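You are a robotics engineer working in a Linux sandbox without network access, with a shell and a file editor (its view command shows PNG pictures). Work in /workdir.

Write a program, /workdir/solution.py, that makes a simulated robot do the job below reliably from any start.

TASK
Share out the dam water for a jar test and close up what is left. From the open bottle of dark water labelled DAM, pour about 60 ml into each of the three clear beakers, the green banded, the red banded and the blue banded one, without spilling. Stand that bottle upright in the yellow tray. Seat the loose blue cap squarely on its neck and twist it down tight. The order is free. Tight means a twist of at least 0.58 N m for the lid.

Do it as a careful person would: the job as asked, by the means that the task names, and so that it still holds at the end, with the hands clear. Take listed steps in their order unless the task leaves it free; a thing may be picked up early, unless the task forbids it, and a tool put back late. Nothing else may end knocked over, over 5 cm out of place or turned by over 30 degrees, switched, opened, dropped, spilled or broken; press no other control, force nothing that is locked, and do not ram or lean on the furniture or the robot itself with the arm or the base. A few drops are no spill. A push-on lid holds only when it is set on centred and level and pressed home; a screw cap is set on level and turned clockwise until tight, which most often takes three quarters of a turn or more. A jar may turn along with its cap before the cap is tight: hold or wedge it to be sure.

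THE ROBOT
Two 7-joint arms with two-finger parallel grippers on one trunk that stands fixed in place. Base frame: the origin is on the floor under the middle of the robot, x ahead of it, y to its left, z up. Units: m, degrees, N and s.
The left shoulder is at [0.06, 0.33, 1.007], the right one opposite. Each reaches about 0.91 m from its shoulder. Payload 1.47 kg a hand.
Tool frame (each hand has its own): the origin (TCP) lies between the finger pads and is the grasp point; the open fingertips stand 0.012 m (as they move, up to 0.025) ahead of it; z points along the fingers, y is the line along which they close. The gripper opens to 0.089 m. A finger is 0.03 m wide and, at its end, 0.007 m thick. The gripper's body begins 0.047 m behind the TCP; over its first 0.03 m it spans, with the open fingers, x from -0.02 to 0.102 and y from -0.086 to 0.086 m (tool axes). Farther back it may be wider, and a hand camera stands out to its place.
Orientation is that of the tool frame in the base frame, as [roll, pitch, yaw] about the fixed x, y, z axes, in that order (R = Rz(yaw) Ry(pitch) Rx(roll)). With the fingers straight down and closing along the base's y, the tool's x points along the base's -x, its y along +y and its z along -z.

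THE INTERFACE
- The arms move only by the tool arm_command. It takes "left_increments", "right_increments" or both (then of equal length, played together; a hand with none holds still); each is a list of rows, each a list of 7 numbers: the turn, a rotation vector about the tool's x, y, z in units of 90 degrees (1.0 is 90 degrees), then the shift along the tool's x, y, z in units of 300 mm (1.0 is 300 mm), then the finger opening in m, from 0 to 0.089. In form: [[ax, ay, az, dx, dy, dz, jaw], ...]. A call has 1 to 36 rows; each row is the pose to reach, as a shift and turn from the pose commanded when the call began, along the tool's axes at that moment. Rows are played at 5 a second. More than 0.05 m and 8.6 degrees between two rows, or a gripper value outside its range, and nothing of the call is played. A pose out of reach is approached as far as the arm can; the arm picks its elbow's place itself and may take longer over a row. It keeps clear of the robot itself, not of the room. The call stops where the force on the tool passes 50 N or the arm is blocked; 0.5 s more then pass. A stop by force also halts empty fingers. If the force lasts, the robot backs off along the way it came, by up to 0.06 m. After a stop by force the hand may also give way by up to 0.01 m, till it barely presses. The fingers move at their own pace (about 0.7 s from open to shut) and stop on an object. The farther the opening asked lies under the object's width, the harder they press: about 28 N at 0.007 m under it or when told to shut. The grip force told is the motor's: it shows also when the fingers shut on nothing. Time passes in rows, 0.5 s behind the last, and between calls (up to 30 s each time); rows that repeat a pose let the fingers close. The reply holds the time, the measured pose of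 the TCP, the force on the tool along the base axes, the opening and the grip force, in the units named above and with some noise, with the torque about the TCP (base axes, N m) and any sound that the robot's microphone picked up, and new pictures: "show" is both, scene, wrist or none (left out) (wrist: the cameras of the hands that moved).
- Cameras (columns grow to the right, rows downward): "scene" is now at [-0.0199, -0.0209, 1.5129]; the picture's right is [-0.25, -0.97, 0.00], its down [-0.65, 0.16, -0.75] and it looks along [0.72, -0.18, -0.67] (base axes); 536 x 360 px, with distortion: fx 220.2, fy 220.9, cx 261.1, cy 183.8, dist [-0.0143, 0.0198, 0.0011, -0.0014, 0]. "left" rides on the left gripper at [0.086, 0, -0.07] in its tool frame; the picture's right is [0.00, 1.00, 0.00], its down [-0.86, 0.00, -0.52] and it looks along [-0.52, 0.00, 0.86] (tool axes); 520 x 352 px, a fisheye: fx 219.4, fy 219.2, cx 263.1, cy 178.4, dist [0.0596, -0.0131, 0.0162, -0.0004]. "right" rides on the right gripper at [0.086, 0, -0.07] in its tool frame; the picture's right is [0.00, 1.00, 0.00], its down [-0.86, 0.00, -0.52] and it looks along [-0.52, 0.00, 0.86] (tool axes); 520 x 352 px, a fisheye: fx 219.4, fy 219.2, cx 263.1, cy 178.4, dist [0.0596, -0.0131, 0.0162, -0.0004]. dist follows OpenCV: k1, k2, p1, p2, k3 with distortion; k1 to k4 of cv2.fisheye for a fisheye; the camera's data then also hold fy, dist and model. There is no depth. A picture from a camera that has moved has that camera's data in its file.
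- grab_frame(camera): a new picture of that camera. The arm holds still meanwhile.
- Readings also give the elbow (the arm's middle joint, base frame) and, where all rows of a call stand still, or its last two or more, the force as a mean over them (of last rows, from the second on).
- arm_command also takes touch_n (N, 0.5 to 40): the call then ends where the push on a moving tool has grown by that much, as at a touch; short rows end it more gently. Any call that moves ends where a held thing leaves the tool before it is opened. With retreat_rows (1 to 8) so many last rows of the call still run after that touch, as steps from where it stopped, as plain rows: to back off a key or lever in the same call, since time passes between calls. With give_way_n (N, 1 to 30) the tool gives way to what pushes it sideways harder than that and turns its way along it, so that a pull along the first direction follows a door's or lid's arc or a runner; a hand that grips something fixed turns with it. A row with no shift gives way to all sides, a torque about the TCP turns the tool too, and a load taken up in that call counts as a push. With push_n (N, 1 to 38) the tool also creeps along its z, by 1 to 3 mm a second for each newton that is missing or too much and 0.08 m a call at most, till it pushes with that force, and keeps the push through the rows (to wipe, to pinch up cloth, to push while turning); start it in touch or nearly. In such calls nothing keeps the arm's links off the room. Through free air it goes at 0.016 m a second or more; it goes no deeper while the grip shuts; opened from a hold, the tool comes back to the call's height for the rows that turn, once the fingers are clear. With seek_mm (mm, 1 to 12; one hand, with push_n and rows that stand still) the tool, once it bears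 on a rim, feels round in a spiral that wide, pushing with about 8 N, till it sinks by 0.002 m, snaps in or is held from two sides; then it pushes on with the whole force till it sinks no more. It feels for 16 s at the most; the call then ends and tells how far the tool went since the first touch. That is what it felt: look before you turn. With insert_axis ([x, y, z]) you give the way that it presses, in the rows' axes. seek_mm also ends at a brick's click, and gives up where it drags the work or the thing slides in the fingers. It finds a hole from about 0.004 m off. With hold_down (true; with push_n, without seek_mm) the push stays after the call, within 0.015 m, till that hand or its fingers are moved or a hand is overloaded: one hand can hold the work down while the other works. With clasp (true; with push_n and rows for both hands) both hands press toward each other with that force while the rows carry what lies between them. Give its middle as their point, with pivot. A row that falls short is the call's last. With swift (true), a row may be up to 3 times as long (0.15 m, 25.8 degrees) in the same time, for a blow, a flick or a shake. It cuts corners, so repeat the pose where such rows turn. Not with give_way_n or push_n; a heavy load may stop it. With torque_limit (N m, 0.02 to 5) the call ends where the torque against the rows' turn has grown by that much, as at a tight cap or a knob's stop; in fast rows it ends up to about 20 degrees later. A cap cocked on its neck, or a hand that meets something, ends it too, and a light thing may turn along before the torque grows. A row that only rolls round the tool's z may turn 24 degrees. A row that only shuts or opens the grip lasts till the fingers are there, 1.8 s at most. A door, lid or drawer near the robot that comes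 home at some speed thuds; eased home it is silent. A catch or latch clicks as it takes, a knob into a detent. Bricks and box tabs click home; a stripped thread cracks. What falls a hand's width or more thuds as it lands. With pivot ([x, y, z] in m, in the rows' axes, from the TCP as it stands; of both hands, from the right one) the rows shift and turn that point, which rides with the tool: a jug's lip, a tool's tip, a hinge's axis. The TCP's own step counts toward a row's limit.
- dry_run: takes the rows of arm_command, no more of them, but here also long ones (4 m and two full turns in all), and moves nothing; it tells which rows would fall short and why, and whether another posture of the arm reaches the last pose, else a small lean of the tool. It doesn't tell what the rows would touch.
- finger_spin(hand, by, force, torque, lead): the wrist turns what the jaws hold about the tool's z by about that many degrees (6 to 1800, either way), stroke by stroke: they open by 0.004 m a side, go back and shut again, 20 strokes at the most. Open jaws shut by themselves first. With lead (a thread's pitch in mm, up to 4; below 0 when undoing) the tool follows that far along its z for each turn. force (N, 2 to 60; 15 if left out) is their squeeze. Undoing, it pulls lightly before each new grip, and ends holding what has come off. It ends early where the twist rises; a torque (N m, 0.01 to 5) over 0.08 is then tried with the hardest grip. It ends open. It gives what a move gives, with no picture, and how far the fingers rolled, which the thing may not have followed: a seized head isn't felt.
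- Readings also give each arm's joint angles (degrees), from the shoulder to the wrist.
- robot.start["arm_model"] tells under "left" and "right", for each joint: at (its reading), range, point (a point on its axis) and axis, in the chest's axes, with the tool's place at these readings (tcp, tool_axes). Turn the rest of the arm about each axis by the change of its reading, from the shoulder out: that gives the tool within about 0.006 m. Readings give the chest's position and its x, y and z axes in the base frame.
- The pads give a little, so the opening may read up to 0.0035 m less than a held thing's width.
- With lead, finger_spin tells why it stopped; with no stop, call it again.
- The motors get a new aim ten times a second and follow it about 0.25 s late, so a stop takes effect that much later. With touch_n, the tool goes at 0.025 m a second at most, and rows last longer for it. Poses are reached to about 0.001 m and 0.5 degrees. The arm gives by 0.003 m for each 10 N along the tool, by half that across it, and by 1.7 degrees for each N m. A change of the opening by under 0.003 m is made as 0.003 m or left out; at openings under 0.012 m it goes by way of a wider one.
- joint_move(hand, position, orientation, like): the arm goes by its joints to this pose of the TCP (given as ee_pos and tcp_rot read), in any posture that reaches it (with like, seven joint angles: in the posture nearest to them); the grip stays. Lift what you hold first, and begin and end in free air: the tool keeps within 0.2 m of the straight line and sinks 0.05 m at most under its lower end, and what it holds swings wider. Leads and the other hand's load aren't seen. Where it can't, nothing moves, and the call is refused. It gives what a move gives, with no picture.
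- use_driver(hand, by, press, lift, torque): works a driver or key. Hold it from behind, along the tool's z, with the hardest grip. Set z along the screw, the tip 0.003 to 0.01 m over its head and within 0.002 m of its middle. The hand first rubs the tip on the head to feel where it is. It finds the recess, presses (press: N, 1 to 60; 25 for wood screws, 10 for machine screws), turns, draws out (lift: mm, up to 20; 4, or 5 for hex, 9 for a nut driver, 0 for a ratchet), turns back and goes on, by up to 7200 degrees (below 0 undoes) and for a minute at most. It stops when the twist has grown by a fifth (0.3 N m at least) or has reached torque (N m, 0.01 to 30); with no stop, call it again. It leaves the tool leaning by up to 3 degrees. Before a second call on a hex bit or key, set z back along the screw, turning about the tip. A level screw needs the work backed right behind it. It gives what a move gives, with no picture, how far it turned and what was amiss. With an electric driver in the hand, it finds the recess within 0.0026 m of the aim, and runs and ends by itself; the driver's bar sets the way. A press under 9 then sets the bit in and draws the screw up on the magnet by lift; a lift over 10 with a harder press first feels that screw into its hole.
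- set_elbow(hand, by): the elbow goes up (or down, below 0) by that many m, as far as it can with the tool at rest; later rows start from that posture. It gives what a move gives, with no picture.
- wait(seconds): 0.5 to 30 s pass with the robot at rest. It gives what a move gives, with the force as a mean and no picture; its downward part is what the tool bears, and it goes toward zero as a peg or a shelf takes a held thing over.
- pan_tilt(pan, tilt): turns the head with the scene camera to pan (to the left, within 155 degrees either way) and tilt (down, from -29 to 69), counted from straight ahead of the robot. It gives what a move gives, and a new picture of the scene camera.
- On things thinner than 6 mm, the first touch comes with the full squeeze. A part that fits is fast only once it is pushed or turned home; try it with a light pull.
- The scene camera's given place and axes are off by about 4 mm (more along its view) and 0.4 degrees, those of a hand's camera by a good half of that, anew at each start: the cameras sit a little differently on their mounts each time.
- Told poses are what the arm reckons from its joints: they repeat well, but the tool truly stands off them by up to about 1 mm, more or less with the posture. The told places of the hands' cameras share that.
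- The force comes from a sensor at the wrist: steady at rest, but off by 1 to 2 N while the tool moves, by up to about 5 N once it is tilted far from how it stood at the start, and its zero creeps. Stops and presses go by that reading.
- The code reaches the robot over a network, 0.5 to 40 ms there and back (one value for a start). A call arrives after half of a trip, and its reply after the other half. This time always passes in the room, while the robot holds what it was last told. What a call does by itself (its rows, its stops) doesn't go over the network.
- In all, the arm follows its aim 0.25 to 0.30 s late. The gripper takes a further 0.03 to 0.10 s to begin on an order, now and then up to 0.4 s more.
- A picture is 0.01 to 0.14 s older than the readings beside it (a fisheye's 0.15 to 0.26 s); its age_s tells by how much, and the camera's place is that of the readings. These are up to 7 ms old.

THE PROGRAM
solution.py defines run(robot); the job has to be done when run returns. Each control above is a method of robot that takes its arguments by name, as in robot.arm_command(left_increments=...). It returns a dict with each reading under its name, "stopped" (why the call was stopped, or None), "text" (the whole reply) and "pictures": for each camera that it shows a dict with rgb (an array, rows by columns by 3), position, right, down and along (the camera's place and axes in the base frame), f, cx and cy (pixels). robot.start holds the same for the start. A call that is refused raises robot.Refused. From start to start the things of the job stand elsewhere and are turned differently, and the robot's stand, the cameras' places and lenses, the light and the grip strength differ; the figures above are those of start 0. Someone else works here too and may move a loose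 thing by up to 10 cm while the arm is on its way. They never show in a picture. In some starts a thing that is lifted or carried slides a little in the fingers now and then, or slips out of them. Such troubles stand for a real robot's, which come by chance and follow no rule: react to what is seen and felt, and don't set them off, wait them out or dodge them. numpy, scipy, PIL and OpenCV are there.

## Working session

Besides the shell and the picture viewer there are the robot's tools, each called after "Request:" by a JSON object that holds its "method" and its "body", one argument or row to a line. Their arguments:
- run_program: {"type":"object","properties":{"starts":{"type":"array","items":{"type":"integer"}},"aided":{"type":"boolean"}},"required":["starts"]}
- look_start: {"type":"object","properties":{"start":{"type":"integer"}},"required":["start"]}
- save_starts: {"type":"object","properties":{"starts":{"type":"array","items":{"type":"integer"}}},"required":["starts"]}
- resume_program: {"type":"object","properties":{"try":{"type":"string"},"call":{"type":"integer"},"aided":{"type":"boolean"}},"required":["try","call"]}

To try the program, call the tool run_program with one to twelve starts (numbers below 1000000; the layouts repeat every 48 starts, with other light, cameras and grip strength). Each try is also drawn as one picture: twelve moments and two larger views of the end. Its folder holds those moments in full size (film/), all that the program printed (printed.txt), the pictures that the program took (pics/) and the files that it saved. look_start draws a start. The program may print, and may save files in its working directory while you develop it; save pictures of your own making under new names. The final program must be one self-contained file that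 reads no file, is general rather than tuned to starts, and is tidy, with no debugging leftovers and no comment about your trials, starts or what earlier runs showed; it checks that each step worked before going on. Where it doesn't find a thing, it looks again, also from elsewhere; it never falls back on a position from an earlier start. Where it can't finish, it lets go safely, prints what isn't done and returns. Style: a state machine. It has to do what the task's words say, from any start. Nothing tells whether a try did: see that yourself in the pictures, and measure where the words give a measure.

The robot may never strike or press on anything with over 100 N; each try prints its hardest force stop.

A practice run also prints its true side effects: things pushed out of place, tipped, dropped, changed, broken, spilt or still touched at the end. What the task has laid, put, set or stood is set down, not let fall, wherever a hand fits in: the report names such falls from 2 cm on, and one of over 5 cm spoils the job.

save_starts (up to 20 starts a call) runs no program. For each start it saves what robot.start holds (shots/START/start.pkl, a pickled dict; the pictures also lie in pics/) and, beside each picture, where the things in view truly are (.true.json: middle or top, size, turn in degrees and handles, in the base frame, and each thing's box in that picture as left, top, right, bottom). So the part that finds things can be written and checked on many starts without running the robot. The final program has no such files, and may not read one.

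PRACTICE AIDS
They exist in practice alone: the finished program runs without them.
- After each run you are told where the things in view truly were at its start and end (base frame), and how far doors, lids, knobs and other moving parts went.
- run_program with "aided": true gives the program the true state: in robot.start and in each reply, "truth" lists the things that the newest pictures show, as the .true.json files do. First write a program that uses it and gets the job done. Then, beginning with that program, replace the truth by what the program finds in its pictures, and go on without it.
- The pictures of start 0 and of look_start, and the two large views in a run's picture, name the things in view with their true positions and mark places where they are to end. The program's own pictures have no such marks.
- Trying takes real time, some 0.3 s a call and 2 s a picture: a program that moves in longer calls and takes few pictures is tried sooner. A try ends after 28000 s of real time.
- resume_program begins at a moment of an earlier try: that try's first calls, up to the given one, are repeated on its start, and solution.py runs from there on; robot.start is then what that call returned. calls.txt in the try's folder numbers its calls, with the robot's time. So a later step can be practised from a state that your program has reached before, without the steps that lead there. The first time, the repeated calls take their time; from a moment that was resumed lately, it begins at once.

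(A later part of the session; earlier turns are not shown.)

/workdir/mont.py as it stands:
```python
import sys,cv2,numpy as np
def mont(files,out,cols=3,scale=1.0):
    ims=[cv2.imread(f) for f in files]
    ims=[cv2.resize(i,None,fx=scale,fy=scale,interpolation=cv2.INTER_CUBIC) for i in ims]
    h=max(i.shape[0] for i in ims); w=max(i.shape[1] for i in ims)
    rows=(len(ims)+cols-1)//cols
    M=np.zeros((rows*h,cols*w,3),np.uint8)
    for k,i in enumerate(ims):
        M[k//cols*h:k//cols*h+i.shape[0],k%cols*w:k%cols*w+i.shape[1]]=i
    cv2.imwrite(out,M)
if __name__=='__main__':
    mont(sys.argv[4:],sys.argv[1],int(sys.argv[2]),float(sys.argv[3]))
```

View /tmp/m.png

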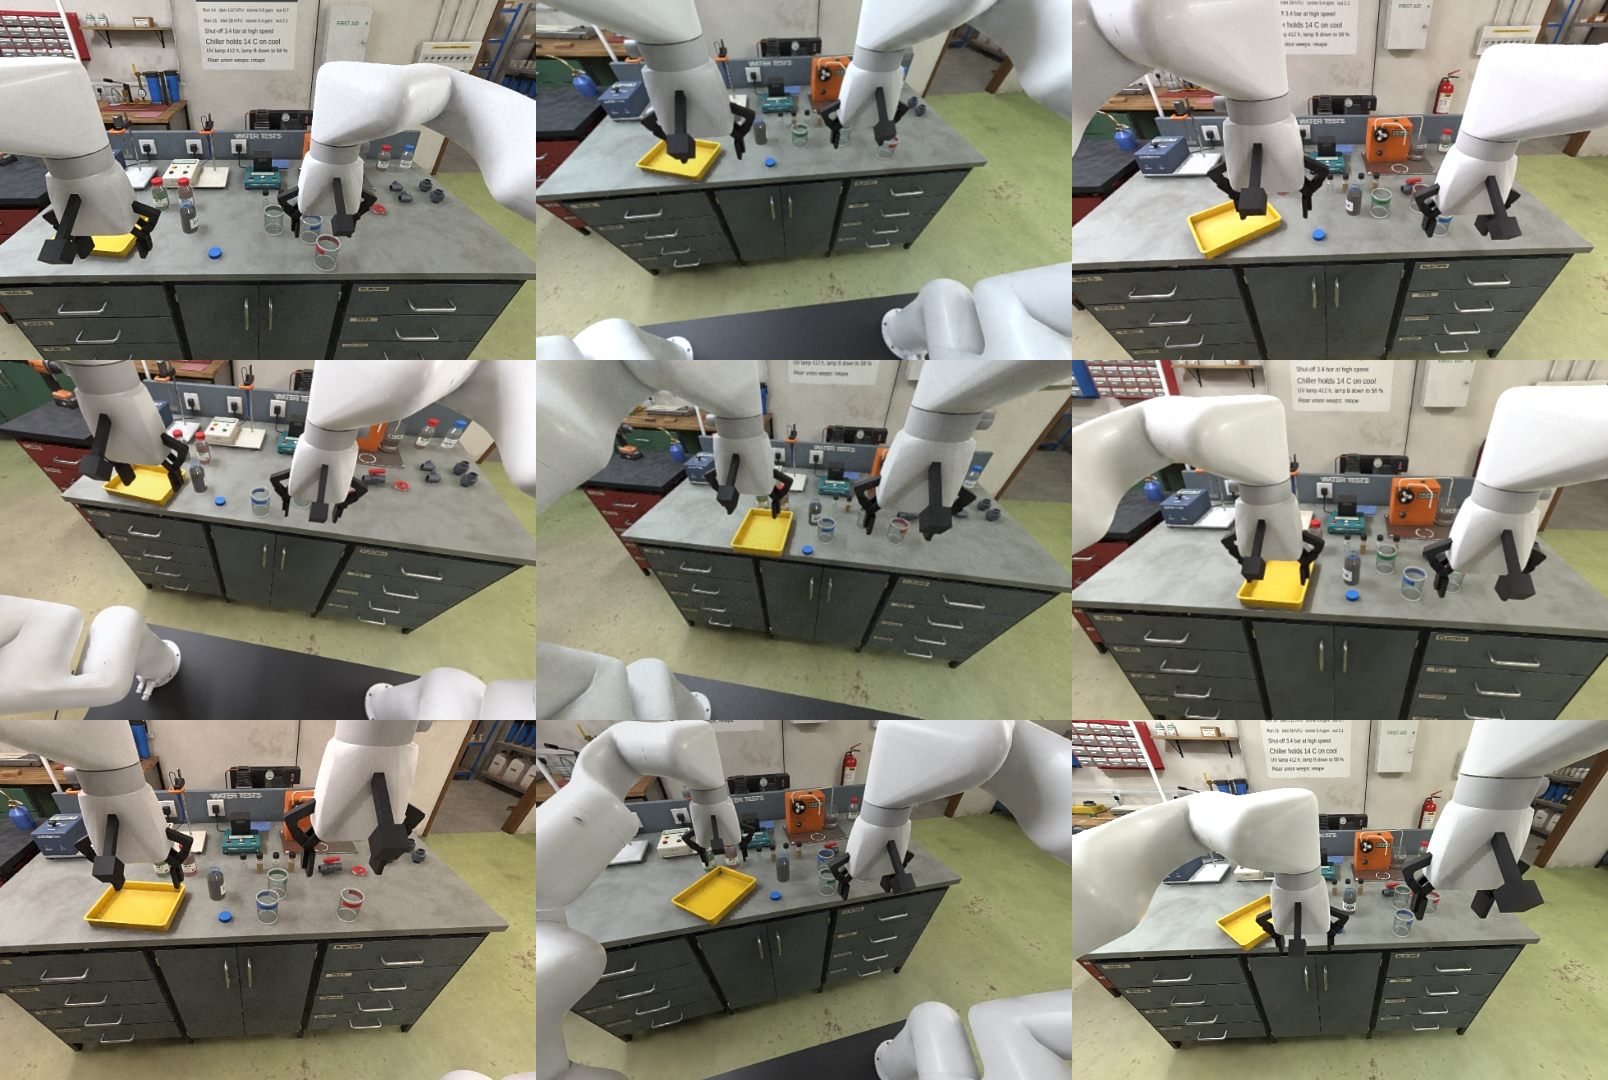

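```bash
cd /workdir; python3 - <<'E'
import json
for s in [2,3,4,1]:
  for c in ['scene','left']:
    print(s,c)
    for t in json.load(open(f'shots/{s}/pics/000_{c}.true.json'))['things']: print('   ',t)
E
python3 - <<'E'
import cv2
for s,(x0,y0,x1,y1) in [(2,(120,140,420,290))]:
    im=cv2.imread(f'/workdir/shots/{s}/pics/000_scene.png')[y0:y1,x0:x1]
    cv2.imwrite('/tmp/c.png',cv2.resize(im,None,fx=5,fy=5,interpolation=cv2.INTER_CUBIC))
E
```

```text
2 scene
    {'name': 'sample bottle', 'centre': [0.76, 0.255, 0.946], 'size': [0.06, 0.06, 0.133], 'yaw': 2.0, 'tilt': 0, 'foot_top_z': [0.88, 1.013], 'box': [179, 197, 199, 234]}
    {'name': 'green banded beaker', 'centre': [0.757, -0.057, 0.925], 'size': [0.072, 0.072, 0.09], 'yaw': -81.0, 'tilt': 0, 'foot_top_z': [0.88, 0.97], 'box': [264, 204, 284, 236]}
    {'name': 'red banded beaker', 'centre': [0.592, -0.216, 0.925], 'size': [0.072, 0.072, 0.09], 'yaw': -60.0, 'tilt': 0, 'foot_top_z': [0.88, 0.97], 'box': [314, 234, 341, 271]}
    {'name': 'blue banded beaker', 'centre': [0.711, -0.185, 0.925], 'size': [0.072, 0.072, 0.09], 'yaw': -166.0, 'tilt': 0, 'foot_top_z': [0.88, 0.97], 'box': [300, 215, 322, 244]}
    {'name': 'yellow fittings tray', 'top': [0.727, 0.557, 0.883], 'size': [0.22, 0.16], 'yaw': 83.0}
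2 left
    {'name': 'sample bottle', 'centre': [0.76, 0.255, 0.946], 'size': [0.06, 0.06, 0.133], 'yaw': 2.0, 'tilt': 0, 'foot_top_z': [0.88, 1.013], 'box': [261, 256, 284, 304]}
    {'name': 'green banded beaker', 'centre': [0.757, -0.057, 0.925], 'size': [0.072, 0.072, 0.09], 'yaw': -81.0, 'tilt': 0, 'foot_top_z': [0.88, 0.97]}
    {'name': 'red banded beaker', 'centre': [0.592, -0.216, 0.925], 'size': [0.072, 0.072, 0.09], 'yaw': -60.0, 'tilt': 0, 'foot_top_z': [0.88, 0.97], 'box': [79, 203, 122, 248]}
    {'name': 'blue banded beaker', 'centre': [0.711, -0.185, 0.925], 'size': [0.072, 0.072, 0.09], 'yaw': -166.0, 'tilt': 0, 'foot_top_z': [0.88, 0.97], 'box': [105, 233, 144, 276]}
    {'name': 'yellow fittings tray', 'top': [0.727, 0.557, 0.883], 'size': [0.22, 0.16], 'yaw': 83.0}
3 scene
    {'name': 'sample bottle', 'centre': [0.837, 0.069, 0.946], 'size': [0.06, 0.06, 0.133], 'yaw': 40.0, 'tilt': 0, 'foot_top_z': [0.88, 1.013], 'box': [216, 115, 231, 146]}
    {'name': 'green banded beaker', 'centre': [0.8, -0.107, 0.925], 'size': [0.072, 0.072, 0.09], 'yaw': 156.0, 'tilt': 0, 'foot_top_z': [0.88, 0.97], 'box': [255, 123, 273, 149]}
    {'name': 'red banded beaker', 'centre': [0.689, -0.47, 0.925], 'size': [0.072, 0.072, 0.09], 'yaw': -174.0, 'tilt': 0, 'foot_top_z': [0.88, 0.97], 'box': [340, 135, 364, 160]}
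    {'name': 'blue banded beaker', 'centre': [0.801, -0.303, 0.925], 'size': [0.072, 0.072, 0.09], 'yaw': -84.0, 'tilt': 0, 'foot_top_z': [0.88, 0.97], 'box': [302, 127, 316, 146]}
    {'name': 'yellow fittings tray', 'top': [0.74, 0.401, 0.883], 'size': [0.22, 0.16], 'yaw': -109.0}
3 left
    {'name': 'sample bottle', 'centre': [0.837, 0.069, 0.946], 'size': [0.06, 0.06, 0.133], 'yaw': 40.0, 'tilt': 0, 'foot_top_z': [0.88, 1.013], 'box': [239, 260, 260, 302]}
    {'name': 'green banded beaker', 'centre': [0.8, -0.107, 0.925], 'size': [0.072, 0.072, 0.09], 'yaw': 156.0, 'tilt': 0, 'foot_top_z': [0.88, 0.97], 'box': [178, 249, 210, 286]}
    {'name': 'red banded beaker', 'centre': [0.689, -0.47, 0.925], 'size': [0.072, 0.072, 0.09], 'yaw': -174.0, 'tilt': 0, 'foot_top_z': [0.88, 0.97], 'box': [72, 217, 108, 255]}
    {'name': 'blue banded beaker', 'centre': [0.801, -0.303, 0.925], 'size': [0.072, 0.072, 0.09], 'yaw': -84.0, 'tilt': 0, 'foot_top_z': [0.88, 0.97], 'box': [124, 244, 144, 273]}
    {'name': 'yellow fittings tray', 'top': [0.74, 0.401, 0.883], 'size': [0.22, 0.16], 'yaw': -109.0}
4 scene
    {'name': 'sample bottle', 'centre': [0.758, -0.115, 0.946], 'size': [0.06, 0.06, 0.133], 'yaw': -175.0, 'tilt': 0, 'foot_top_z': [0.88, 1.013], 'box': [273, 181, 291, 216]}
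    {'name': 'green banded beaker', 'centre': [0.751, -0.215, 0.925], 'size': [0.072, 0.072, 0.09], 'yaw': 65.0, 'tilt': 0, 'foot_top_z': [0.88, 0.97], 'box': [298, 188, 319, 218]}
    {'name': 'red banded beaker', 'centre': [0.774, -0.378, 0.925], 'size': [0.072, 0.072, 0.09], 'yaw': -43.0, 'tilt': 0, 'foot_top_z': [0.88, 0.97], 'box': [337, 184, 359, 213]}
    {'name': 'blue banded beaker', 'centre': [0.648, -0.404, 0.925], 'size': [0.072, 0.072, 0.09], 'yaw': 174.0, 'tilt': 0, 'foot_top_z': [0.88, 0.97], 'box': [360, 205, 381, 237]}
    {'name': 'yellow fittings tray', 'top': [0.695, 0.318, 0.883], 'size': [0.22, 0.16], 'yaw': -55.0}
4 left
    {'name': 'sample bottle', 'centre': [0.758, -0.115, 0.946], 'size': [0.06, 0.06, 0.133], 'yaw': -175.0, 'tilt': 0, 'foot_top_z': [0.88, 1.013], 'box': [185, 241, 215, 287]}
    {'name': 'green banded beaker', 'centre': [0.751, -0.215, 0.925], 'size': [0.072, 0.072, 0.09], 'yaw': 65.0, 'tilt': 0, 'foot_top_z': [0.88, 0.97]}
    {'name': 'red banded beaker', 'centre': [0.774, -0.378, 0.925], 'size': [0.072, 0.072, 0.09], 'yaw': -43.0, 'tilt': 0, 'foot_top_z': [0.88, 0.97], 'box': [111, 236, 146, 275]}
    {'name': 'blue banded beaker', 'centre': [0.648, -0.404, 0.925], 'size': [0.072, 0.072, 0.09], 'yaw': 174.0, 'tilt': 0, 'foot_top_z': [0.88, 0.97], 'box': [89, 208, 127, 249]}
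    {'name': 'yellow fittings tray', 'top': [0.695, 0.318, 0.883], 'size': [0.22, 0.16], 'yaw': -55.0}
1 scene
    {'name': 'sample bottle', 'centre': [0.663, -0.169, 0.946], 'size': [0.06, 0.06, 0.133], 'yaw': 88.0, 'tilt': 0, 'foot_top_z': [0.88, 1.013], 'box': [275, 223, 296, 266]}
    {'name': 'green banded beaker', 'centre': [0.756, -0.246, 0.925], 'size': [0.072, 0.072, 0.09], 'yaw': 14.0, 'tilt': 0, 'foot_top_z': [0.88, 0.97], 'box': [292, 212, 314, 246]}
    {'name': 'red banded beaker', 'centre': [0.775, -0.414, 0.925], 'size': [0.072, 0.072, 0.09], 'yaw': 158.0, 'tilt': 0, 'foot_top_z': [0.88, 0.97], 'box': [335, 206, 359, 238]}
    {'name': 'blue banded beaker', 'centre': [0.659, -0.46, 0.925], 'size': [0.072, 0.072, 0.09], 'yaw': -142.0, 'tilt': 0, 'foot_top_z': [0.88, 0.97], 'box': [360, 224, 387, 260]}
    {'name': 'yellow fittings tray', 'top': [0.695, 0.281, 0.883], 'size': [0.22, 0.16], 'yaw': -98.0}
    {'name': 'lid', 'centre': [0.63, -0.059, 0.888], 'size': [0.042, 0.042, 0.016], 'yaw': 0.0, 'tilt': 0, 'foot_top_z': [0.88, 0.896], 'box': [245, 261, 259, 275]}
    {'name': 'lid', 'centre': [0.9, 0.096, 1.008], 'size': [0.042, 0.042, 0.016], 'yaw': -90.0, 'tilt': 0, 'foot_top_z': [1.0, 1.016]}
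    {'name': 'fittings tray', 'centre': [0.695, 0.281, 0.9], 'size': [0.26, 0.2, 0.04], 'yaw': -98.0, 'tilt': 0, 'foot_top_z': [0.88, 0.92], 'box': [80, 233, 191, 289]}
    {'name': 'lid', 'centre': [0.9, 0.201, 1.008], 'size': [0.042, 0.042, 0.016], 'yaw': -90.0, 'tilt': 0, 'foot_top_z': [1.0, 1.016], 'box': [166, 191, 176, 200]}
    {'name': 'pH four buffer bottle', 'centre': [0.9, 0.096, 0.946], 'size': [0.06, 0.06, 0.133], 'yaw': -90.0, 'tilt': 0, 'foot_top_z': [0.88, 1.013], 'box': [195, 199, 213, 226]}
1 left
    {'name': 'sample bottle', 'centre': [0.663, -0.169, 0.946], 'size': [0.06, 0.06, 0.133], 'yaw': 88.0, 'tilt': 0, 'foot_top_z': [0.88, 1.013], 'box': [122, 165, 176, 229]}
    {'name': 'green banded beaker', 'centre': [0.756, -0.246, 0.925], 'size': [0.072, 0.072, 0.09], 'yaw': 14.0, 'tilt': 0, 'foot_top_z': [0.88, 0.97], 'box': [110, 204, 159, 251]}
    {'name': 'red banded beaker', 'centre': [0.775, -0.414, 0.925], 'size': [0.072, 0.072, 0.09], 'yaw': 158.0, 'tilt': 0, 'foot_top_z': [0.88, 0.97], 'box': [62, 201, 108, 250]}
    {'name': 'blue banded beaker', 'centre': [0.659, -0.46, 0.925], 'size': [0.072, 0.072, 0.09], 'yaw': -142.0, 'tilt': 0, 'foot_top_z': [0.88, 0.97], 'box': [30, 163, 77, 212]}
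    {'name': 'yellow fittings tray', 'top': [0.695, 0.281, 0.883], 'size': [0.22, 0.16], 'yaw': -98.0}
    {'name': 'lid', 'centre': [0.63, -0.059, 0.888], 'size': [0.042, 0.042, 0.016], 'yaw': 0.0, 'tilt': 0, 'foot_top_z': [0.88, 0.896], 'box': [198, 151, 222, 175]}
    {'name': 'lid', 'centre': [0.9, 0.096, 1.008], 'size': [0.042, 0.042, 0.016], 'yaw': -90.0, 'tilt': 0, 'foot_top_z': [1.0, 1.016], 'box': [278, 291, 298, 306]}
    {'name': 'fittings tray', 'centre': [0.695, 0.281, 0.9], 'size': [0.26, 0.2, 0.04], 'yaw': -98.0, 'tilt': 0, 'foot_top_z': [0.88, 0.92], 'box': [306, 137, 445, 244]}
    {'name': 'lid', 'centre': [0.9, 0.201, 1.008], 'size': [0.042, 0.042, 0.016], 'yaw': -90.0, 'tilt': 0, 'foot_top_z': [1.0, 1.016], 'box': [324, 288, 344, 304]}
    {'name': 'pH four buffer bottle', 'centre': [0.9, 0.096, 0.946], 'size': [0.06, 0.06, 0.133], 'yaw': -90.0, 'tilt': 0, 'foot_top_z': [0.88, 1.013], 'box': [272, 248, 301, 294]}
```

View /tmp/c.png

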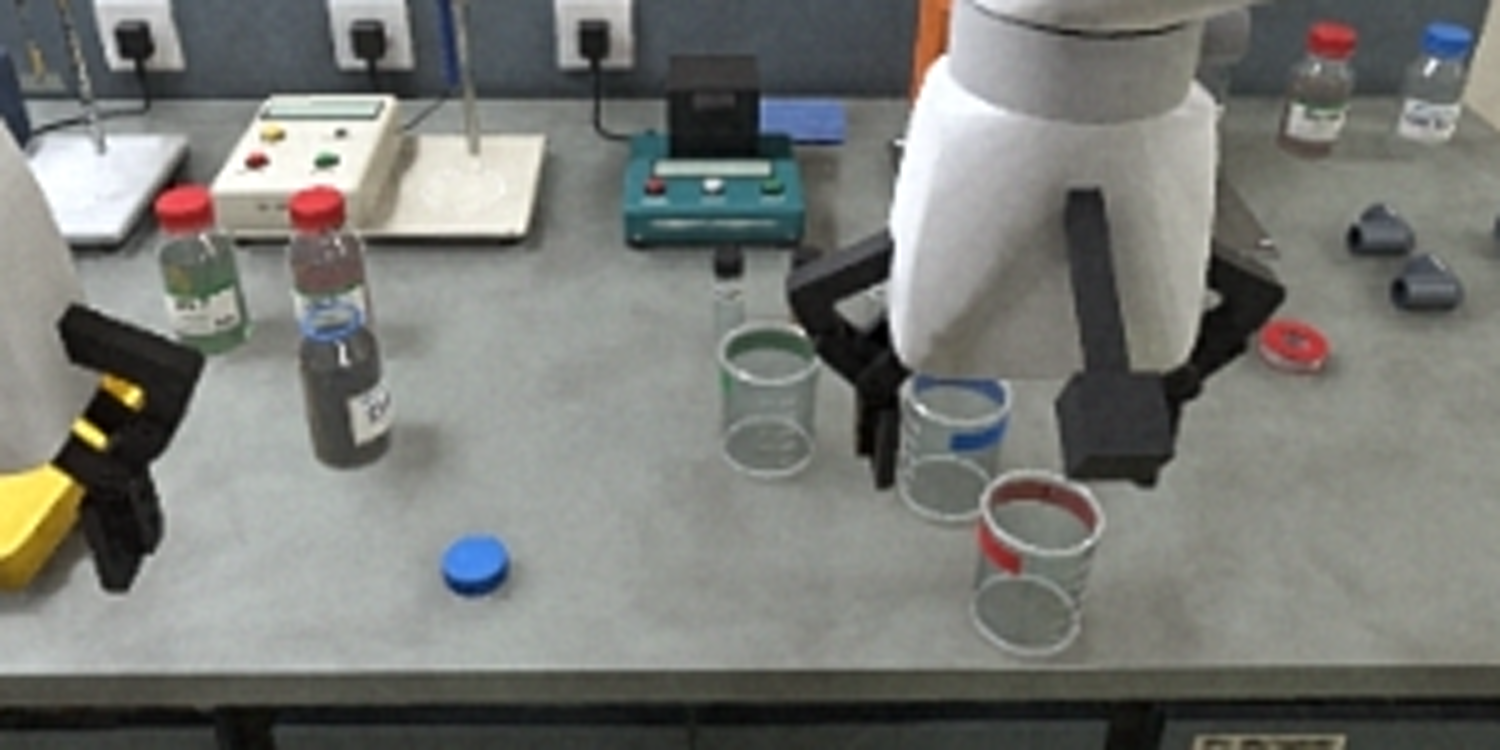

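```bash
mkdir -p /workdir/dev && cd /workdir/dev && cat > base.py <<'E'
import math
import numpy as np
import cv2
from scipy.spatial.transform import Rotation
from scipy.optimize import least_squares

UP = np.array([0.0, 0.0, 1.0])

def rot(axis, deg):
    axis = np.asarray(axis, float)
    return Rotation.from_rotvec(axis / np.linalg.norm(axis) * math.radians(deg)).as_matrix()

def euler(R):
    return [float(v) for v in Rotation.from_matrix(R).as_euler('xyz', degrees=True)]

def tool_frame(yaw, pitch):
    """z points along heading yaw, dipped by pitch; camera side (x) on top / ahead."""
    level = np.array([[0.0, 0.0, 1.0], [0.0, -1.0, 0.0], [1.0, 0.0, 0.0]])
    return rot(UP, yaw) @ rot([0, 1, 0], pitch) @ level

class Hand:
    def __init__(s, robot, name):
        s.robot, s.name = robot, name
        s.sync(robot.start); s.jaw = float(np.clip(robot.start[name+'_width'],0,0.089))
    def sync(s, r):
        s.p = np.array(r[s.name+'_ee_pos'], float)
        s.R = Rotation.from_euler('xyz', r[s.name+'_tcp_rot'], degrees=True).as_matrix()
    def rows(s, poses, jaw):
        out=[]
        for p,R in poses:
            rv = Rotation.from_matrix(s.R.T@R).as_rotvec()/(math.pi/2)
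            d = s.R.T@(p-s.p)/0.3
            out.append([*map(float,rv),*map(float,d),float(jaw)])
        return out
    def line(s,p,R,step=0.03,turn=6,n=None):
        rv = Rotation.from_matrix(s.R.T@R).as_rotvec()
        n = n or max(1,math.ceil(max(np.linalg.norm(p-s.p)/step, np.degrees(np.linalg.norm(rv))/turn)))
        return [(s.p+(p-s.p)*k/n, s.R@Rotation.from_rotvec(rv*k/n).as_matrix()) for k in range(1,n+1)]
    def play(s,poses,jaw=None,**kw):
        if jaw is not None: s.jaw=jaw
        for i in range(0,len(poses),36):
            ch=poses[i:i+36]
            r=s.robot.arm_command(**{s.name+'_increments':s.rows(ch,s.jaw)},**kw)
            s.p,s.R=ch[-1]
            if r['stopped']:
                print('STOP',r['stopped']); s.sync(r); break
        e=np.linalg.norm(np.array(r[s.name+'_ee_pos'])-s.p)
        if e>0.003: print('err',e,r['text'])
        return r
    def go(s,p=None,R=None,jaw=None,step=0.03,turn=6,hold=0,**kw):
        p=s.p if p is None else np.array(p,float); R=s.R if R is None else R
        return s.play(s.line(p,R,step,turn)+[(p,R)]*hold,jaw,**kw)
    def jm(s,p,R,like=None):
        kw={} if like is None else {'like':[float(v) for v in like]}
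        r=s.robot.joint_move(hand=s.name,position=[float(v) for v in p],orientation=euler(R),**kw)
        s.p,s.R=np.array(p,float),R
        return r
E
cat > e1.py <<'E'
def run(robot):
    print(robot.start.get('truth'))
    L,Rr=Hand(robot,'left'),Hand(robot,'right')
    for i in range(5):
        r=robot.wait(seconds=2); print(r['t'],r['left_ft_force'],r['right_ft_force'],r['left_moment'])
    print(r['text']); print(r.keys())
    r=L.jm([0.45,0.45,1.15],tool_frame(0,30)); print(r['text'])
    r=Rr.jm([0.45,-0.45,1.15],tool_frame(0,30)); print(r['text'])
    for i in range(12):
        r=robot.wait(seconds=[0.5,2,5][i%3]); print(r['t'],r['left_ft_force'],r['right_ft_force'],r['left_moment'])
    r=robot.pan_tilt(pan=0,tilt=40)
    r=robot.grab_frame(camera='left'); print(r['text']); print(r.keys())
    r=robot.grab_frame(camera='right')
    print(r.get('truth'))
    d=robot.dry_run(left_increments=L.rows([(np.array([0.9,-0.3,1.0]),tool_frame(-30,0))],0.08)); print(d)
    d=robot.dry_run(left_increments=L.rows([(np.array([0.6,0.1,1.0]),tool_frame(-30,0))],0.08)); print(d)
    r=L.go([0.5,0.0,1.05],tool_frame(-45,10),show='both'); print(r['text'])
E
cat > mk.sh <<'E'
#!/bin/bash
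cd /workdir/dev; cat "$@" > /workdir/solution.py
E
chmod +x mk.sh; ./mk.sh base.py e1.py
```

```text
(no output)
```

Request:
{"method": "run_program", "body": {
  "starts": [0],
  "aided": true
}}

```text
start 0: the program ran to its end; ended at 58 s after 25 calls; force stops 0; side effects: none; picture: runs/005_start0/film.png
truly, at the start (base frame, m): sample bottle middle [0.628, -0.172, 0.946], turned 33.0 degrees; green banded beaker middle [0.624, -0.388, 0.925], turned -125.0 degrees; red banded beaker middle [0.732, -0.562, 0.925], turned -106.0 degrees; blue banded beaker middle [0.73, -0.247, 0.925], turned 15.0 degrees; yellow fittings tray top [0.69, 0.178, 0.883], turned -101.0 degrees; lid middle [0.63, -0.088, 0.888], turned 0.0 degrees
truly, at the end (base frame, m): sample bottle middle [0.628, -0.172, 0.946], turned 33.0 degrees; green banded beaker middle [0.624, -0.388, 0.925], turned -125.0 degrees; red banded beaker middle [0.732, -0.562, 0.925], turned -106.0 degrees; blue banded beaker middle [0.73, -0.247, 0.925], turned 15.0 degrees; yellow fittings tray top [0.69, 0.178, 0.883], turned -101.0 degrees; lid middle [0.63, -0.088, 0.888], turned 0.0 degrees; fittings tray middle [0.69, 0.178, 0.9], turned -101.0 degrees; lid middle [0.9, 0.067, 1.008], turned -90.0 degrees; sample vial middle [0.9, -0.03, 0.922], turned -90.0 degrees; pH four buffer bottle middle [0.9, 0.067, 0.946], turned -90.0 degrees; sample vial middle [0.9, -0.095, 0.922], turned -90.0 degrees; lid middle [0.9, 0.172, 1.008], turned -90.0 degrees; sample vial middle [0.9, -0.16, 0.922], turned -90.0 degrees; pH seven buffer bottle middle [0.9, 0.172, 0.946], turned -90.0 degrees
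e': [0.06, 0.06, 0.133], 'yaw': 33.0, 'tilt': 0, 'foot_top_z': [0.88, 1.013]}, {'name': 'green banded beaker', 'centre': [0.624, -0.388, 0.925], 'size': [0.072, 0.072, 0.09], 'yaw': -125.0, 'tilt': 0, 'foot_top_z': [0.88, 0.97]}, {'name': 'red banded beaker', 'centre': [0.732, -0.562, 0.925], 'size': [0.072, 0.072, 0.09], 'yaw': -106.0, 'tilt': 0, 'foot_top_z': [0.88, 0.97]}, {'name': 'blue banded beaker', 'centre': [0.73, -0.247, 0.925], 'size': [0.072, 0.072, 0.09], 'yaw': 15.0, 'tilt': 0, 'foot_top_z': [0.88, 0.97]}, {'name': 'yellow fittings tray', 'top': [0.69, 0.178, 0.883], 'size': [0.22, 0.16], 'yaw': -101.0}, {'name': 'fittings tray', 'centre': [0.69, 0.178, 0.9], 'size': [0.26, 0.2, 0.04], 'yaw': -101.0, 'tilt': 0, 'foot_top_z': [0.88, 0.92]}], 'pictures': {}}
{'stopped': None, 'text': 'every row is in reach', 'every row is in reach': '', 'truth': [{'name': 'sample bottle', 'centre': [0.628, -0.172, 0.946], 'size': [0.06, 0.06, 0.133], 'yaw': 33.0, 'tilt': 0, 'foot_top_z': [0.88, 1.013]}, {'name': 'green banded beaker', 'centre': [0.624, -0.388, 0.925], 'size': [0.072, 0.072, 0.09], 'yaw': -125.0, 'tilt': 0, 'foot_top_z': [0.88, 0.97]}, {'name': 'red banded beaker', 'centre': [0.732, -0.562, 0.925], 'size': [0.072, 0.072, 0.09], 'yaw': -106.0, 'tilt': 0, 'foot_top_z': [0.88, 0.97]}, {'name': 'blue banded beaker', 'centre': [0.73, -0.247, 0.925], 'size': [0.072, 0.072, 0.09], 'yaw': 15.0, 'tilt': 0, 'foot_top_z': [0.88, 0.97]}, {'name': 'yellow fittings tray', 'top': [0.69, 0.178, 0.883], 'size': [0.22, 0.16], 'yaw': -101.0}, {'name': 'fittings tray', 'centre': [0.69, 0.178, 0.9], 'size': [0.26, 0.2, 0.04], 'yaw': -101.0, 'tilt': 0, 'foot_top_z': [0.88, 0.92]}], 'pictures': {}}
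t: 58.2
left_ee_pos: [0.5007, 0.0, 1.0506]
left_tcp_rot: [178.9, -80.1, -43.9]
left_ft_force: [0.2, 0.4, 0.0]
left_moment: [-0.04, -0.04, -0.01]
left_width: 0.0887
left_finger_force: 0.0
left_joint angles: [-25.1, -21.9, 58.0, 139.5, 151.2, 35.8, -139.3]
left_elbow: [0.003, 0.254, 1.289]
right_ee_pos: [0.4504, -0.4502, 1.1501]
right_tcp_rot: [179.8, -59.8, 0.5]
right_ft_force: [-0.1, 0.0, 0.0]
right_moment: [-0.02, -0.04, 0.03]
right_width: 0.0887
right_finger_force: 0.0
right_joint angles: [-15.6, -49.2, -4.2, 153.0, 39.0, 23.1, -49.2]
right_elbow: [-0.1219, -0.283, 1.238]
left joints allow a turn about the tool's z of: [80.0, -340.0]
chest position: [0.0002, 0.0001, 1.0071]
chest axes: [[1.0, 0.0, -0.0001], [0.0, 1.0, 0.0], [0.0001, 0.0, 1.0]]
head pan, tilt: [0.1, 40.1]
```

```bash
cd /workdir/runs/005_start0; ls . pics film; cut -c1-330 printed.txt | head -120; cat calls.txt | head -30
```

```text
.:
calls.txt
film
film.png
pics
printed.txt
solution.py

film:
00_0s.png
01_5s.png
02_13s.png
03_18s.png
04_26s.png
05_35s.png
06_35s.png
07_44s.png
08_53s.png
09_54s.png
10_58s.png
11_58s.png

pics:
000_left.json
000_left.png
000_right.json
000_right.png
000_scene.json
000_scene.png
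027_scene.json
027_scene.png
028_left.json
028_left.png
029_right.json
029_right.png
032_left.json
032_left.png
032_scene.json
032_scene.png
[{'name': 'sample bottle', 'centre': [0.628, -0.172, 0.946], 'size': [0.06, 0.06, 0.133], 'yaw': 33.0, 'tilt': 0, 'foot_top_z': [0.88, 1.013]}, {'name': 'green banded beaker', 'centre': [0.624, -0.388, 0.925], 'size': [0.072, 0.072, 0.09], 'yaw': -125.0, 'tilt': 0, 'foot_top_z': [0.88, 0.97]}, {'name': 'red banded beaker', 'cent
2.5 [-0.1, 0.0, 0.2] [0.2, -0.1, 0.2] [0.0, -0.01, 0.0]
5.0 [0.1, 0.1, -0.1] [0.1, 0.1, 0.0] [-0.01, 0.01, 0.0]
7.5 [0.2, 0.1, 0.2] [-0.1, -0.1, -0.1] [-0.02, 0.03, 0.0]
10.0 [0.0, 0.0, 0.0] [0.0, 0.0, -0.1] [0.0, 0.01, 0.0]
12.5 [0.2, -0.1, 0.1] [0.1, 0.1, 0.0] [0.01, 0.04, 0.0]
t: 12.5
left_ee_pos: [0.3169, 0.0457, 1.1808]
left_tcp_rot: [180.0, 0.0, -180.0]
left_ft_force: [0.2, -0.1, 0.1]
left_mean force: [0.05, 0.01, 0.19]
left_moment: [0.01, 0.04, 0.0]
left_width: 0.0887
left_finger_force: 0.1
left_joint angles: [43.3, -14.3, 3.7, 96.4, 0.9, 97.9, -133.0]
left_elbow: [0.0419, 0.3422, 1.3041]
right_ee_pos: [0.2765, -0.2772, 1.2034]
right_tcp_rot: [-180.0, 0.0, -180.0]
right_ft_force: [0.1, 0.1, 0.0]
right_mean force: [-0.02, 0.1, 0.0]
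right_moment: [-0.02, 0.02, 0.0]
right_width: 0.0887
right_finger_force: 0.0
right_joint angles: [65.7, -47.7, -21.5, 110.0, -17.4, 114.6, -136.6]
right_elbow: [0.0018, -0.5059, 1.24]
chest position: [0.0001, 0.0001, 1.0071]
chest axes: [[1.0, 0.0, 0.0], [0.0, 1.0, 0.0], [0.0, 0.0, 1.0]]
head pan, tilt: [-14.3, 41.8]
dict_keys(['stopped', 'text', 't', 'left_ee_pos', 'left_tcp_rot', 'left_ft_force', 'left_mean force', 'left_moment', 'left_width', 'left_finger_force', 'left_joint angles', 'left_elbow', 'right_ee_pos', 'right_tcp_rot', 'right_ft_force', 'right_mean force', 'right_moment', 'right_width', 'right_finger_force', 'right_joint angles
t: 14.7
left_ee_pos: [0.4498, 0.4502, 1.1502]
left_tcp_rot: [179.6, -60.2, 0.2]
left_ft_force: [-0.1, -0.5, 0.3]
left_moment: [-0.02, -0.01, 0.09]
left_width: 0.0887
left_finger_force: 0.0
left_joint angles: [-31.2, -49.0, 7.1, 151.0, 57.0, 31.4, -61.6]
left_elbow: [-0.097, 0.228, 1.2393]
right_ee_pos: [0.2765, -0.2772, 1.2034]
right_tcp_rot: [-180.0, 0.0, -179.9]
right_ft_force: [-0.1, 0.1, 0.1]
right_moment: [-0.01, -0.02, 0.01]
right_width: 0.0887
right_finger_force: 0.1
right_joint angles: [65.7, -47.7, -21.5, 110.0, -17.4, 114.6, -136.6]
right_elbow: [0.0018, -0.5059, 1.24]
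chest position: [0.0001, -0.0, 1.0071]
chest axes: [[1.0, 0.0001, 0.0], [-0.0001, 1.0, 0.0001], [0.0, -0.0001, 1.0]]
head pan, tilt: [-14.3, 41.8]
t: 17.2
left_ee_pos: [0.4499, 0.4501, 1.1502]
left_tcp_rot: [179.9, -60.2, 0.0]
left_ft_force: [-0.1, 0.6, 0.4]
left_moment: [-0.1, 0.01, -0.05]
left_width: 0.0887
left_finger_force: 0.1
left_joint angles: [-31.3, -49.1, 7.2, 151.1, 56.9, 31.3, -61.5]
left_elbow: [-0.097, 0.2271, 1.2382]
right_ee_pos: [0.4503, -0.4504, 1.1502]
right_tcp_rot: [180.0, -59.8, 0.3]
right_ft_force: [-0.2, 0.1, 0.2]
right_moment: [-0.01, -0.02, 0.01]
right_width: 0.0887
right_finger_force: 0.1
right_joint angles: [-15.6, -49.2, -4.3, 153.0, 39.1, 23.2, -49.3]
right_elbow: [-0.1219, -0.283, 1.238]
chest position: [0.0001, 0.0001, 1.0071]
chest axes: [[1.0, 0.0, 0.0], [0.0, 1.0, 0.0], [0.0, 0.0, 1.0]]
head pan, tilt: [-14.3, 41.8]
18.2 [0.2, 0.4, 0.2] [-0.2, 0.1, 0.0] [-0.08, 0.0, -0.02]
20.7 [-0.1, 0.4, 0.2] [-0.1, 0.1, 0.1] [-0.08, -0.02, -0.02]
26.2 [-0.1, 0.0, 0.1] [-0.1, -0.1, 0.0] [-0.05, -0.02, 0.04]
27.2 [-0.2, 0.3, 0.3] [-0.1, 0.0, 0.1] [-0.07, -0.01, -0.01]
29.7 [-0.1, 0.4, 0.3] [-0.2, 0.0, 0.0] [-0.08, 0.01, -0.02]
35.2 [0.1, 0.1, 0.3] [-0.1, 0.0, 0.1] [-0.06, 0.01, 0.01]
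36.2 [0.0, 0.4, 0.3] [-0.2, -0.2, 0.1] [-0.08, 0.01, -0.01]
38.7 [0.0, 0.3, 0.4] [-0.2, -0.2, 0.1] [-0.07, 0.01, 0.0]
44.2 [0.1, 0.5, 0.4] [-0.2, -0.3, 0.0] [-0.09, 0.03, -0.03]
45.2 [-0.2, 0.1, 0.3] [-0.2, -0.1, 0.0] [-0.06, -0.01, 0.01]
47.7 [-0.1, 0.4, 0.3] [0.1, 0.0, -0.1] [-0.08, 0.0, -0.01]
53.2 [-0.1, 0.5, 0.3] [-0.2, -0.1, 0.0] [-0.08, 0.0, -0.03]
taken
dict_keys(['stopped', 'text', 'taken', 'truth', 'pictures'])
[{'name': 'sample bottle', 'centre': [0.628, -0.172, 0.946], 'size': [0.06, 0.06, 0.133], 'yaw': 33.0, 'tilt': 0, 'foot_top_z': [0.88, 1.013]}, {'name': 'green banded beaker', 'centre': [0.624, -0.388, 0.925], 'size': [0.072, 0.072, 0.09], 'yaw': -125.0, 'tilt': 0, 'foot_top_z': [0.88, 0.97]}, {'name': 'red banded beaker', 'cent
{'stopped': None, 'text': 'left hand would fall short: row 1 (row 1: the arm is stretched; short by 0.168 m and 8.0 degrees; no clear posture reaches the last pose from here)', 'left hand would fall short': 'row 1 (row 1: the arm is stretched; short by 0.168 m and 8.0 degrees; no clear posture reaches the last pose from here)', 
{'stopped': None, 'text': 'every row is in reach', 'every row is in reach': '', 'truth': [{'name': 'sample bottle', 'centre': [0.628, -0.172, 0.946], 'size': [0.06, 0.06, 0.133], 'yaw': 33.0, 'tilt': 0, 'foot_top_z': [0.88, 1.013]}, {'name': 'green banded beaker', 'centre': [0.624, -0.388, 0.925], 'size': [0.072, 0.072, 0.09], '
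t: 58.2
left_ee_pos: [0.5007, 0.0, 1.0506]
left_tcp_rot: [178.9, -80.1, -43.9]
left_ft_force: [0.2, 0.4, 0.0]
left_moment: [-0.04, -0.04, -0.01]
left_width: 0.0887
left_finger_force: 0.0
left_joint angles: [-25.1, -21.9, 58.0, 139.5, 151.2, 35.8, -139.3]
left_elbow: [0.003, 0.254, 1.289]
right_ee_pos: [0.4504, -0.4502, 1.1501]
right_tcp_rot: [179.8, -59.8, 0.5]
right_ft_force: [-0.1, 0.0, 0.0]
right_moment: [-0.02, -0.04, 0.03]
right_width: 0.0887
right_finger_force: 0.0
right_joint angles: [-15.6, -49.2, -4.2, 153.0, 39.0, 23.1, -49.2]
right_elbow: [-0.1219, -0.283, 1.238]
left joints allow a turn about the tool's z of: [80.0, -340.0]
chest position: [0.0002, 0.0001, 1.0071]
chest axes: [[1.0, 0.0, -0.0001], [0.0, 1.0, 0.0], [0.0001, 0.0, 1.0]]
head pan, tilt: [0.1, 40.1]
1 2.5 s wait
2 5.0 s wait
3 7.5 s wait
4 10.0 s wait
5 12.5 s wait
6 14.7 s joint_move
7 17.2 s joint_move
8 18.2 s wait
9 20.7 s wait
10 26.2 s wait
11 27.2 s wait
12 29.7 s wait
13 35.2 s wait
14 36.2 s wait
15 38.7 s wait
16 44.2 s wait
17 45.2 s wait
18 47.7 s wait
19 53.2 s wait
20 54.4 s pan_tilt
21 54.4 s grab_frame
22 54.4 s grab_frame
23 54.4 s dry_run
24 54.4 s dry_run
25 58.2 s arm_command
```

View /workdir/runs/005_start0/film.png

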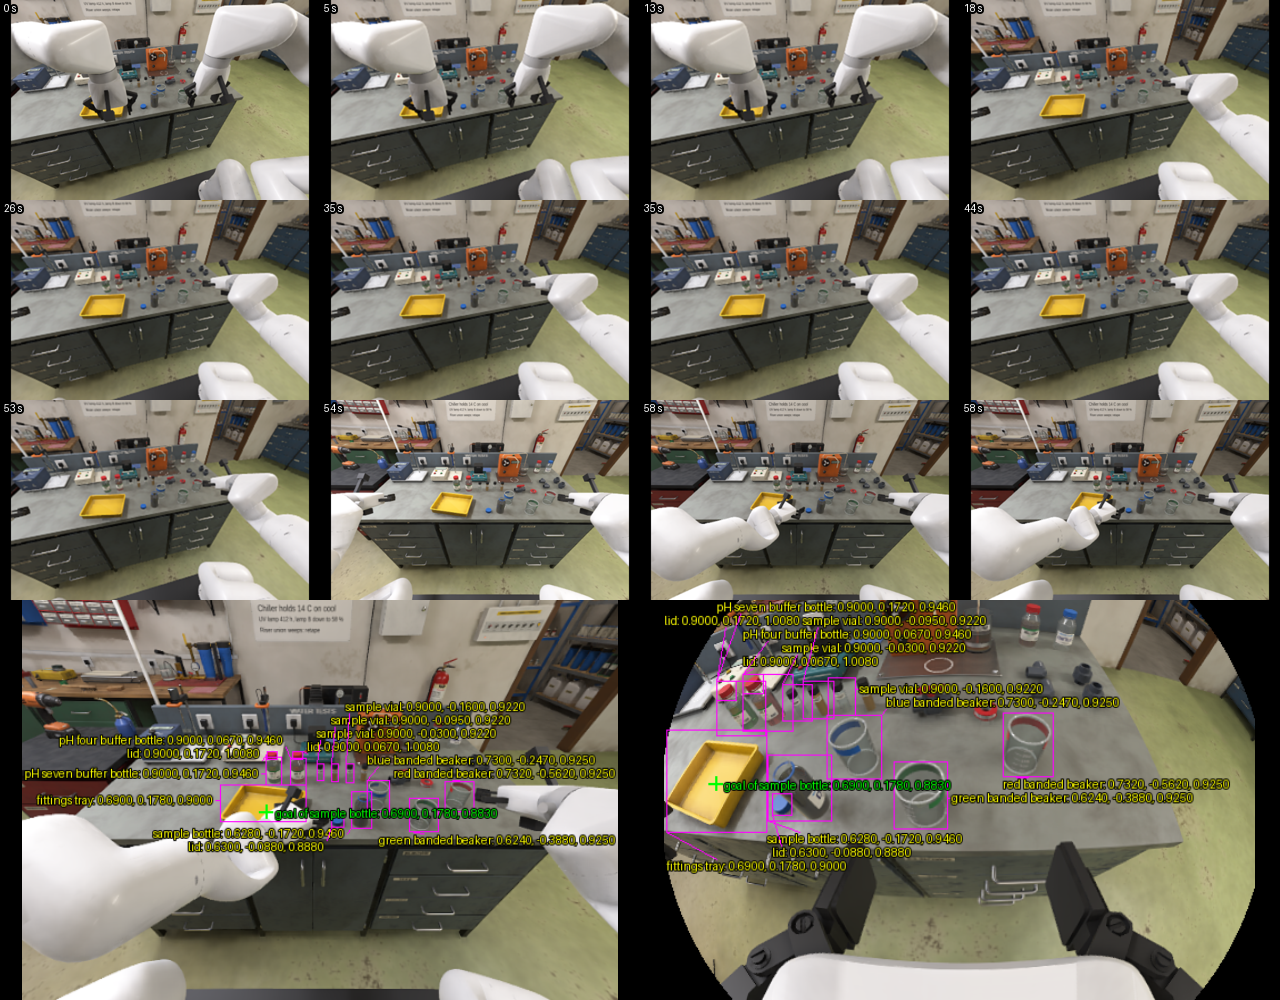

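```bash
cd /workdir/dev && cat > kin.py <<'E'
from base import *
import pickle
def rodr(a,t):
    K=np.array([[0,-a[2],a[1]],[a[2],0,-a[0]],[-a[1],a[0],0]])
    return np.eye(3)+math.sin(t)*K+(1-math.cos(t))*K@K
class Kin:
    def __init__(s,m,chest):
        s.at=np.radians(m['at']); s.pt=np.array(m['point'])+chest; s.ax=np.array(m['axis']); s.ax/=np.linalg.norm(s.ax,axis=1)[:,None]
        s.tcp=np.array(m['tcp'])+chest; s.R=np.array(m['tool_axes']).T; s.rng=np.radians(m['range'])
    def fk(s,q):
        R=np.eye(3);t=np.zeros(3);P=[];A=[]
        for i in range(7):
            P.append(R@s.pt[i]+t);A.append(R@s.ax[i])
            r=rodr(s.ax[i],q[i]-s.at[i]); t=R@(s.pt[i]-r@s.pt[i])+t; R=R@r
        return R@s.tcp+t,R@s.R,np.array(P),np.array(A)
if __name__=='__main__':
    np.set_printoptions(precision=4,suppress=True,linewidth=150)
    for st in (0,5):
      S=pickle.load(open(f'../shots/{st}/start.pkl','rb'))
      for h in ('left','right'):
        k=Kin(S['arm_model'][h],np.array(S['chest position']))
        p,R,P,A=k.fk(np.zeros(7)); print(h,p,R.T.ravel()); print(np.c_[P,A])
    k=Kin(S['arm_model']['left'],np.array(S['chest position']))
    print(k.fk(np.radians([-25.1, -21.9, 58.0, 139.5, 151.2, 35.8, -139.3]))[:3])
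E
python3 kin.py; python3 ../mont.py /tmp/m.png 2 1.5 ../runs/005_start0/pics/{027_scene,028_left,029_right,032_left}.png
```

```text
left [-0.0409  0.3301  1.8893] [-1.      0.     -0.0002 -0.     -1.      0.     -0.0002  0.      1.    ]
[[ 0.0601  0.3301  1.0071  0.      0.     -1.    ]
 [ 0.0601  0.3301  1.0071 -0.      1.      0.    ]
 [ 0.06    0.3301  1.3001  0.0001 -0.     -1.    ]
 [ 0.1126  0.3301  1.3001 -0.0001  1.     -0.    ]
 [ 0.0351  0.3301  1.6426  0.0001  0.     -1.    ]
 [ 0.0351  0.3301  1.6426  0.      1.     -0.    ]
 [-0.0409  0.3302  1.7395  0.0002 -0.     -1.    ]]
right [-0.0407 -0.3301  1.8894] [-1.     -0.0001  0.0001  0.0001 -1.     -0.      0.0001 -0.      1.    ]
[[ 0.0601 -0.3299  1.0071  0.      0.      1.    ]
 [ 0.0601 -0.3299  1.0071  0.      1.      0.    ]
 [ 0.0601 -0.3299  1.3001  0.0001 -0.      1.    ]
 [ 0.1126 -0.3299  1.3001 -0.0001  1.      0.0001]
 [ 0.0352 -0.3299  1.6426  0.     -0.0001  1.    ]
 [ 0.0352 -0.3299  1.6426 -0.0001  1.      0.0001]
 [-0.0407 -0.33    1.7396  0.0001 -0.      1.    ]]
left [-0.041   0.3302  1.8894] [-1.     -0.0001  0.      0.0001 -1.      0.0001  0.      0.0001  1.    ]
[[ 0.0599  0.3301  1.0071  0.      0.     -1.    ]
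 [ 0.0599  0.3301  1.0071  0.      1.      0.    ]
 [ 0.0599  0.3301  1.3001  0.      0.     -1.    ]
 [ 0.1124  0.3301  1.3001 -0.0001  1.     -0.    ]
 [ 0.035   0.3301  1.6426  0.0001  0.     -1.    ]
 [ 0.035   0.3301  1.6426 -0.      1.     -0.    ]
 [-0.041   0.3301  1.7396 -0.     -0.0001 -1.    ]]
right [-0.0413 -0.3299  1.8894] [-1.     -0.0001 -0.0002  0.0001 -1.     -0.     -0.0002 -0.      1.    ]
[[ 0.0599 -0.3299  1.0071  0.      0.      1.    ]
 [ 0.0599 -0.3299  1.0071 -0.      1.      0.    ]
 [ 0.0599 -0.3299  1.3001 -0.0001  0.      1.    ]
 [ 0.1124 -0.3299  1.3001 -0.0001  1.     -0.    ]
 [ 0.0348 -0.3298  1.6426 -0.0002 -0.      1.    ]
 [ 0.0348 -0.3298  1.6426 -0.0002  1.      0.    ]
 [-0.0413 -0.3299  1.7396 -0.0002 -0.      1.    ]]
(array([0.5004, 0.    , 1.0508]), array([[ 0.1234, -0.7072,  0.6961],
       [-0.1187, -0.707 , -0.6972],
       [ 0.9852,  0.0034, -0.1712]]), array([[ 0.0599,  0.3301,  1.0071],
       [ 0.0599,  0.3301,  1.0071],
       [-0.0391,  0.2837,  1.279 ],
       [ 0.0032,  0.2543,  1.2894],
       [ 0.3007,  0.1302,  1.15  ],
       [ 0.3007,  0.1302,  1.15  ],
       [ 0.3961,  0.1044,  1.0765]]))
```

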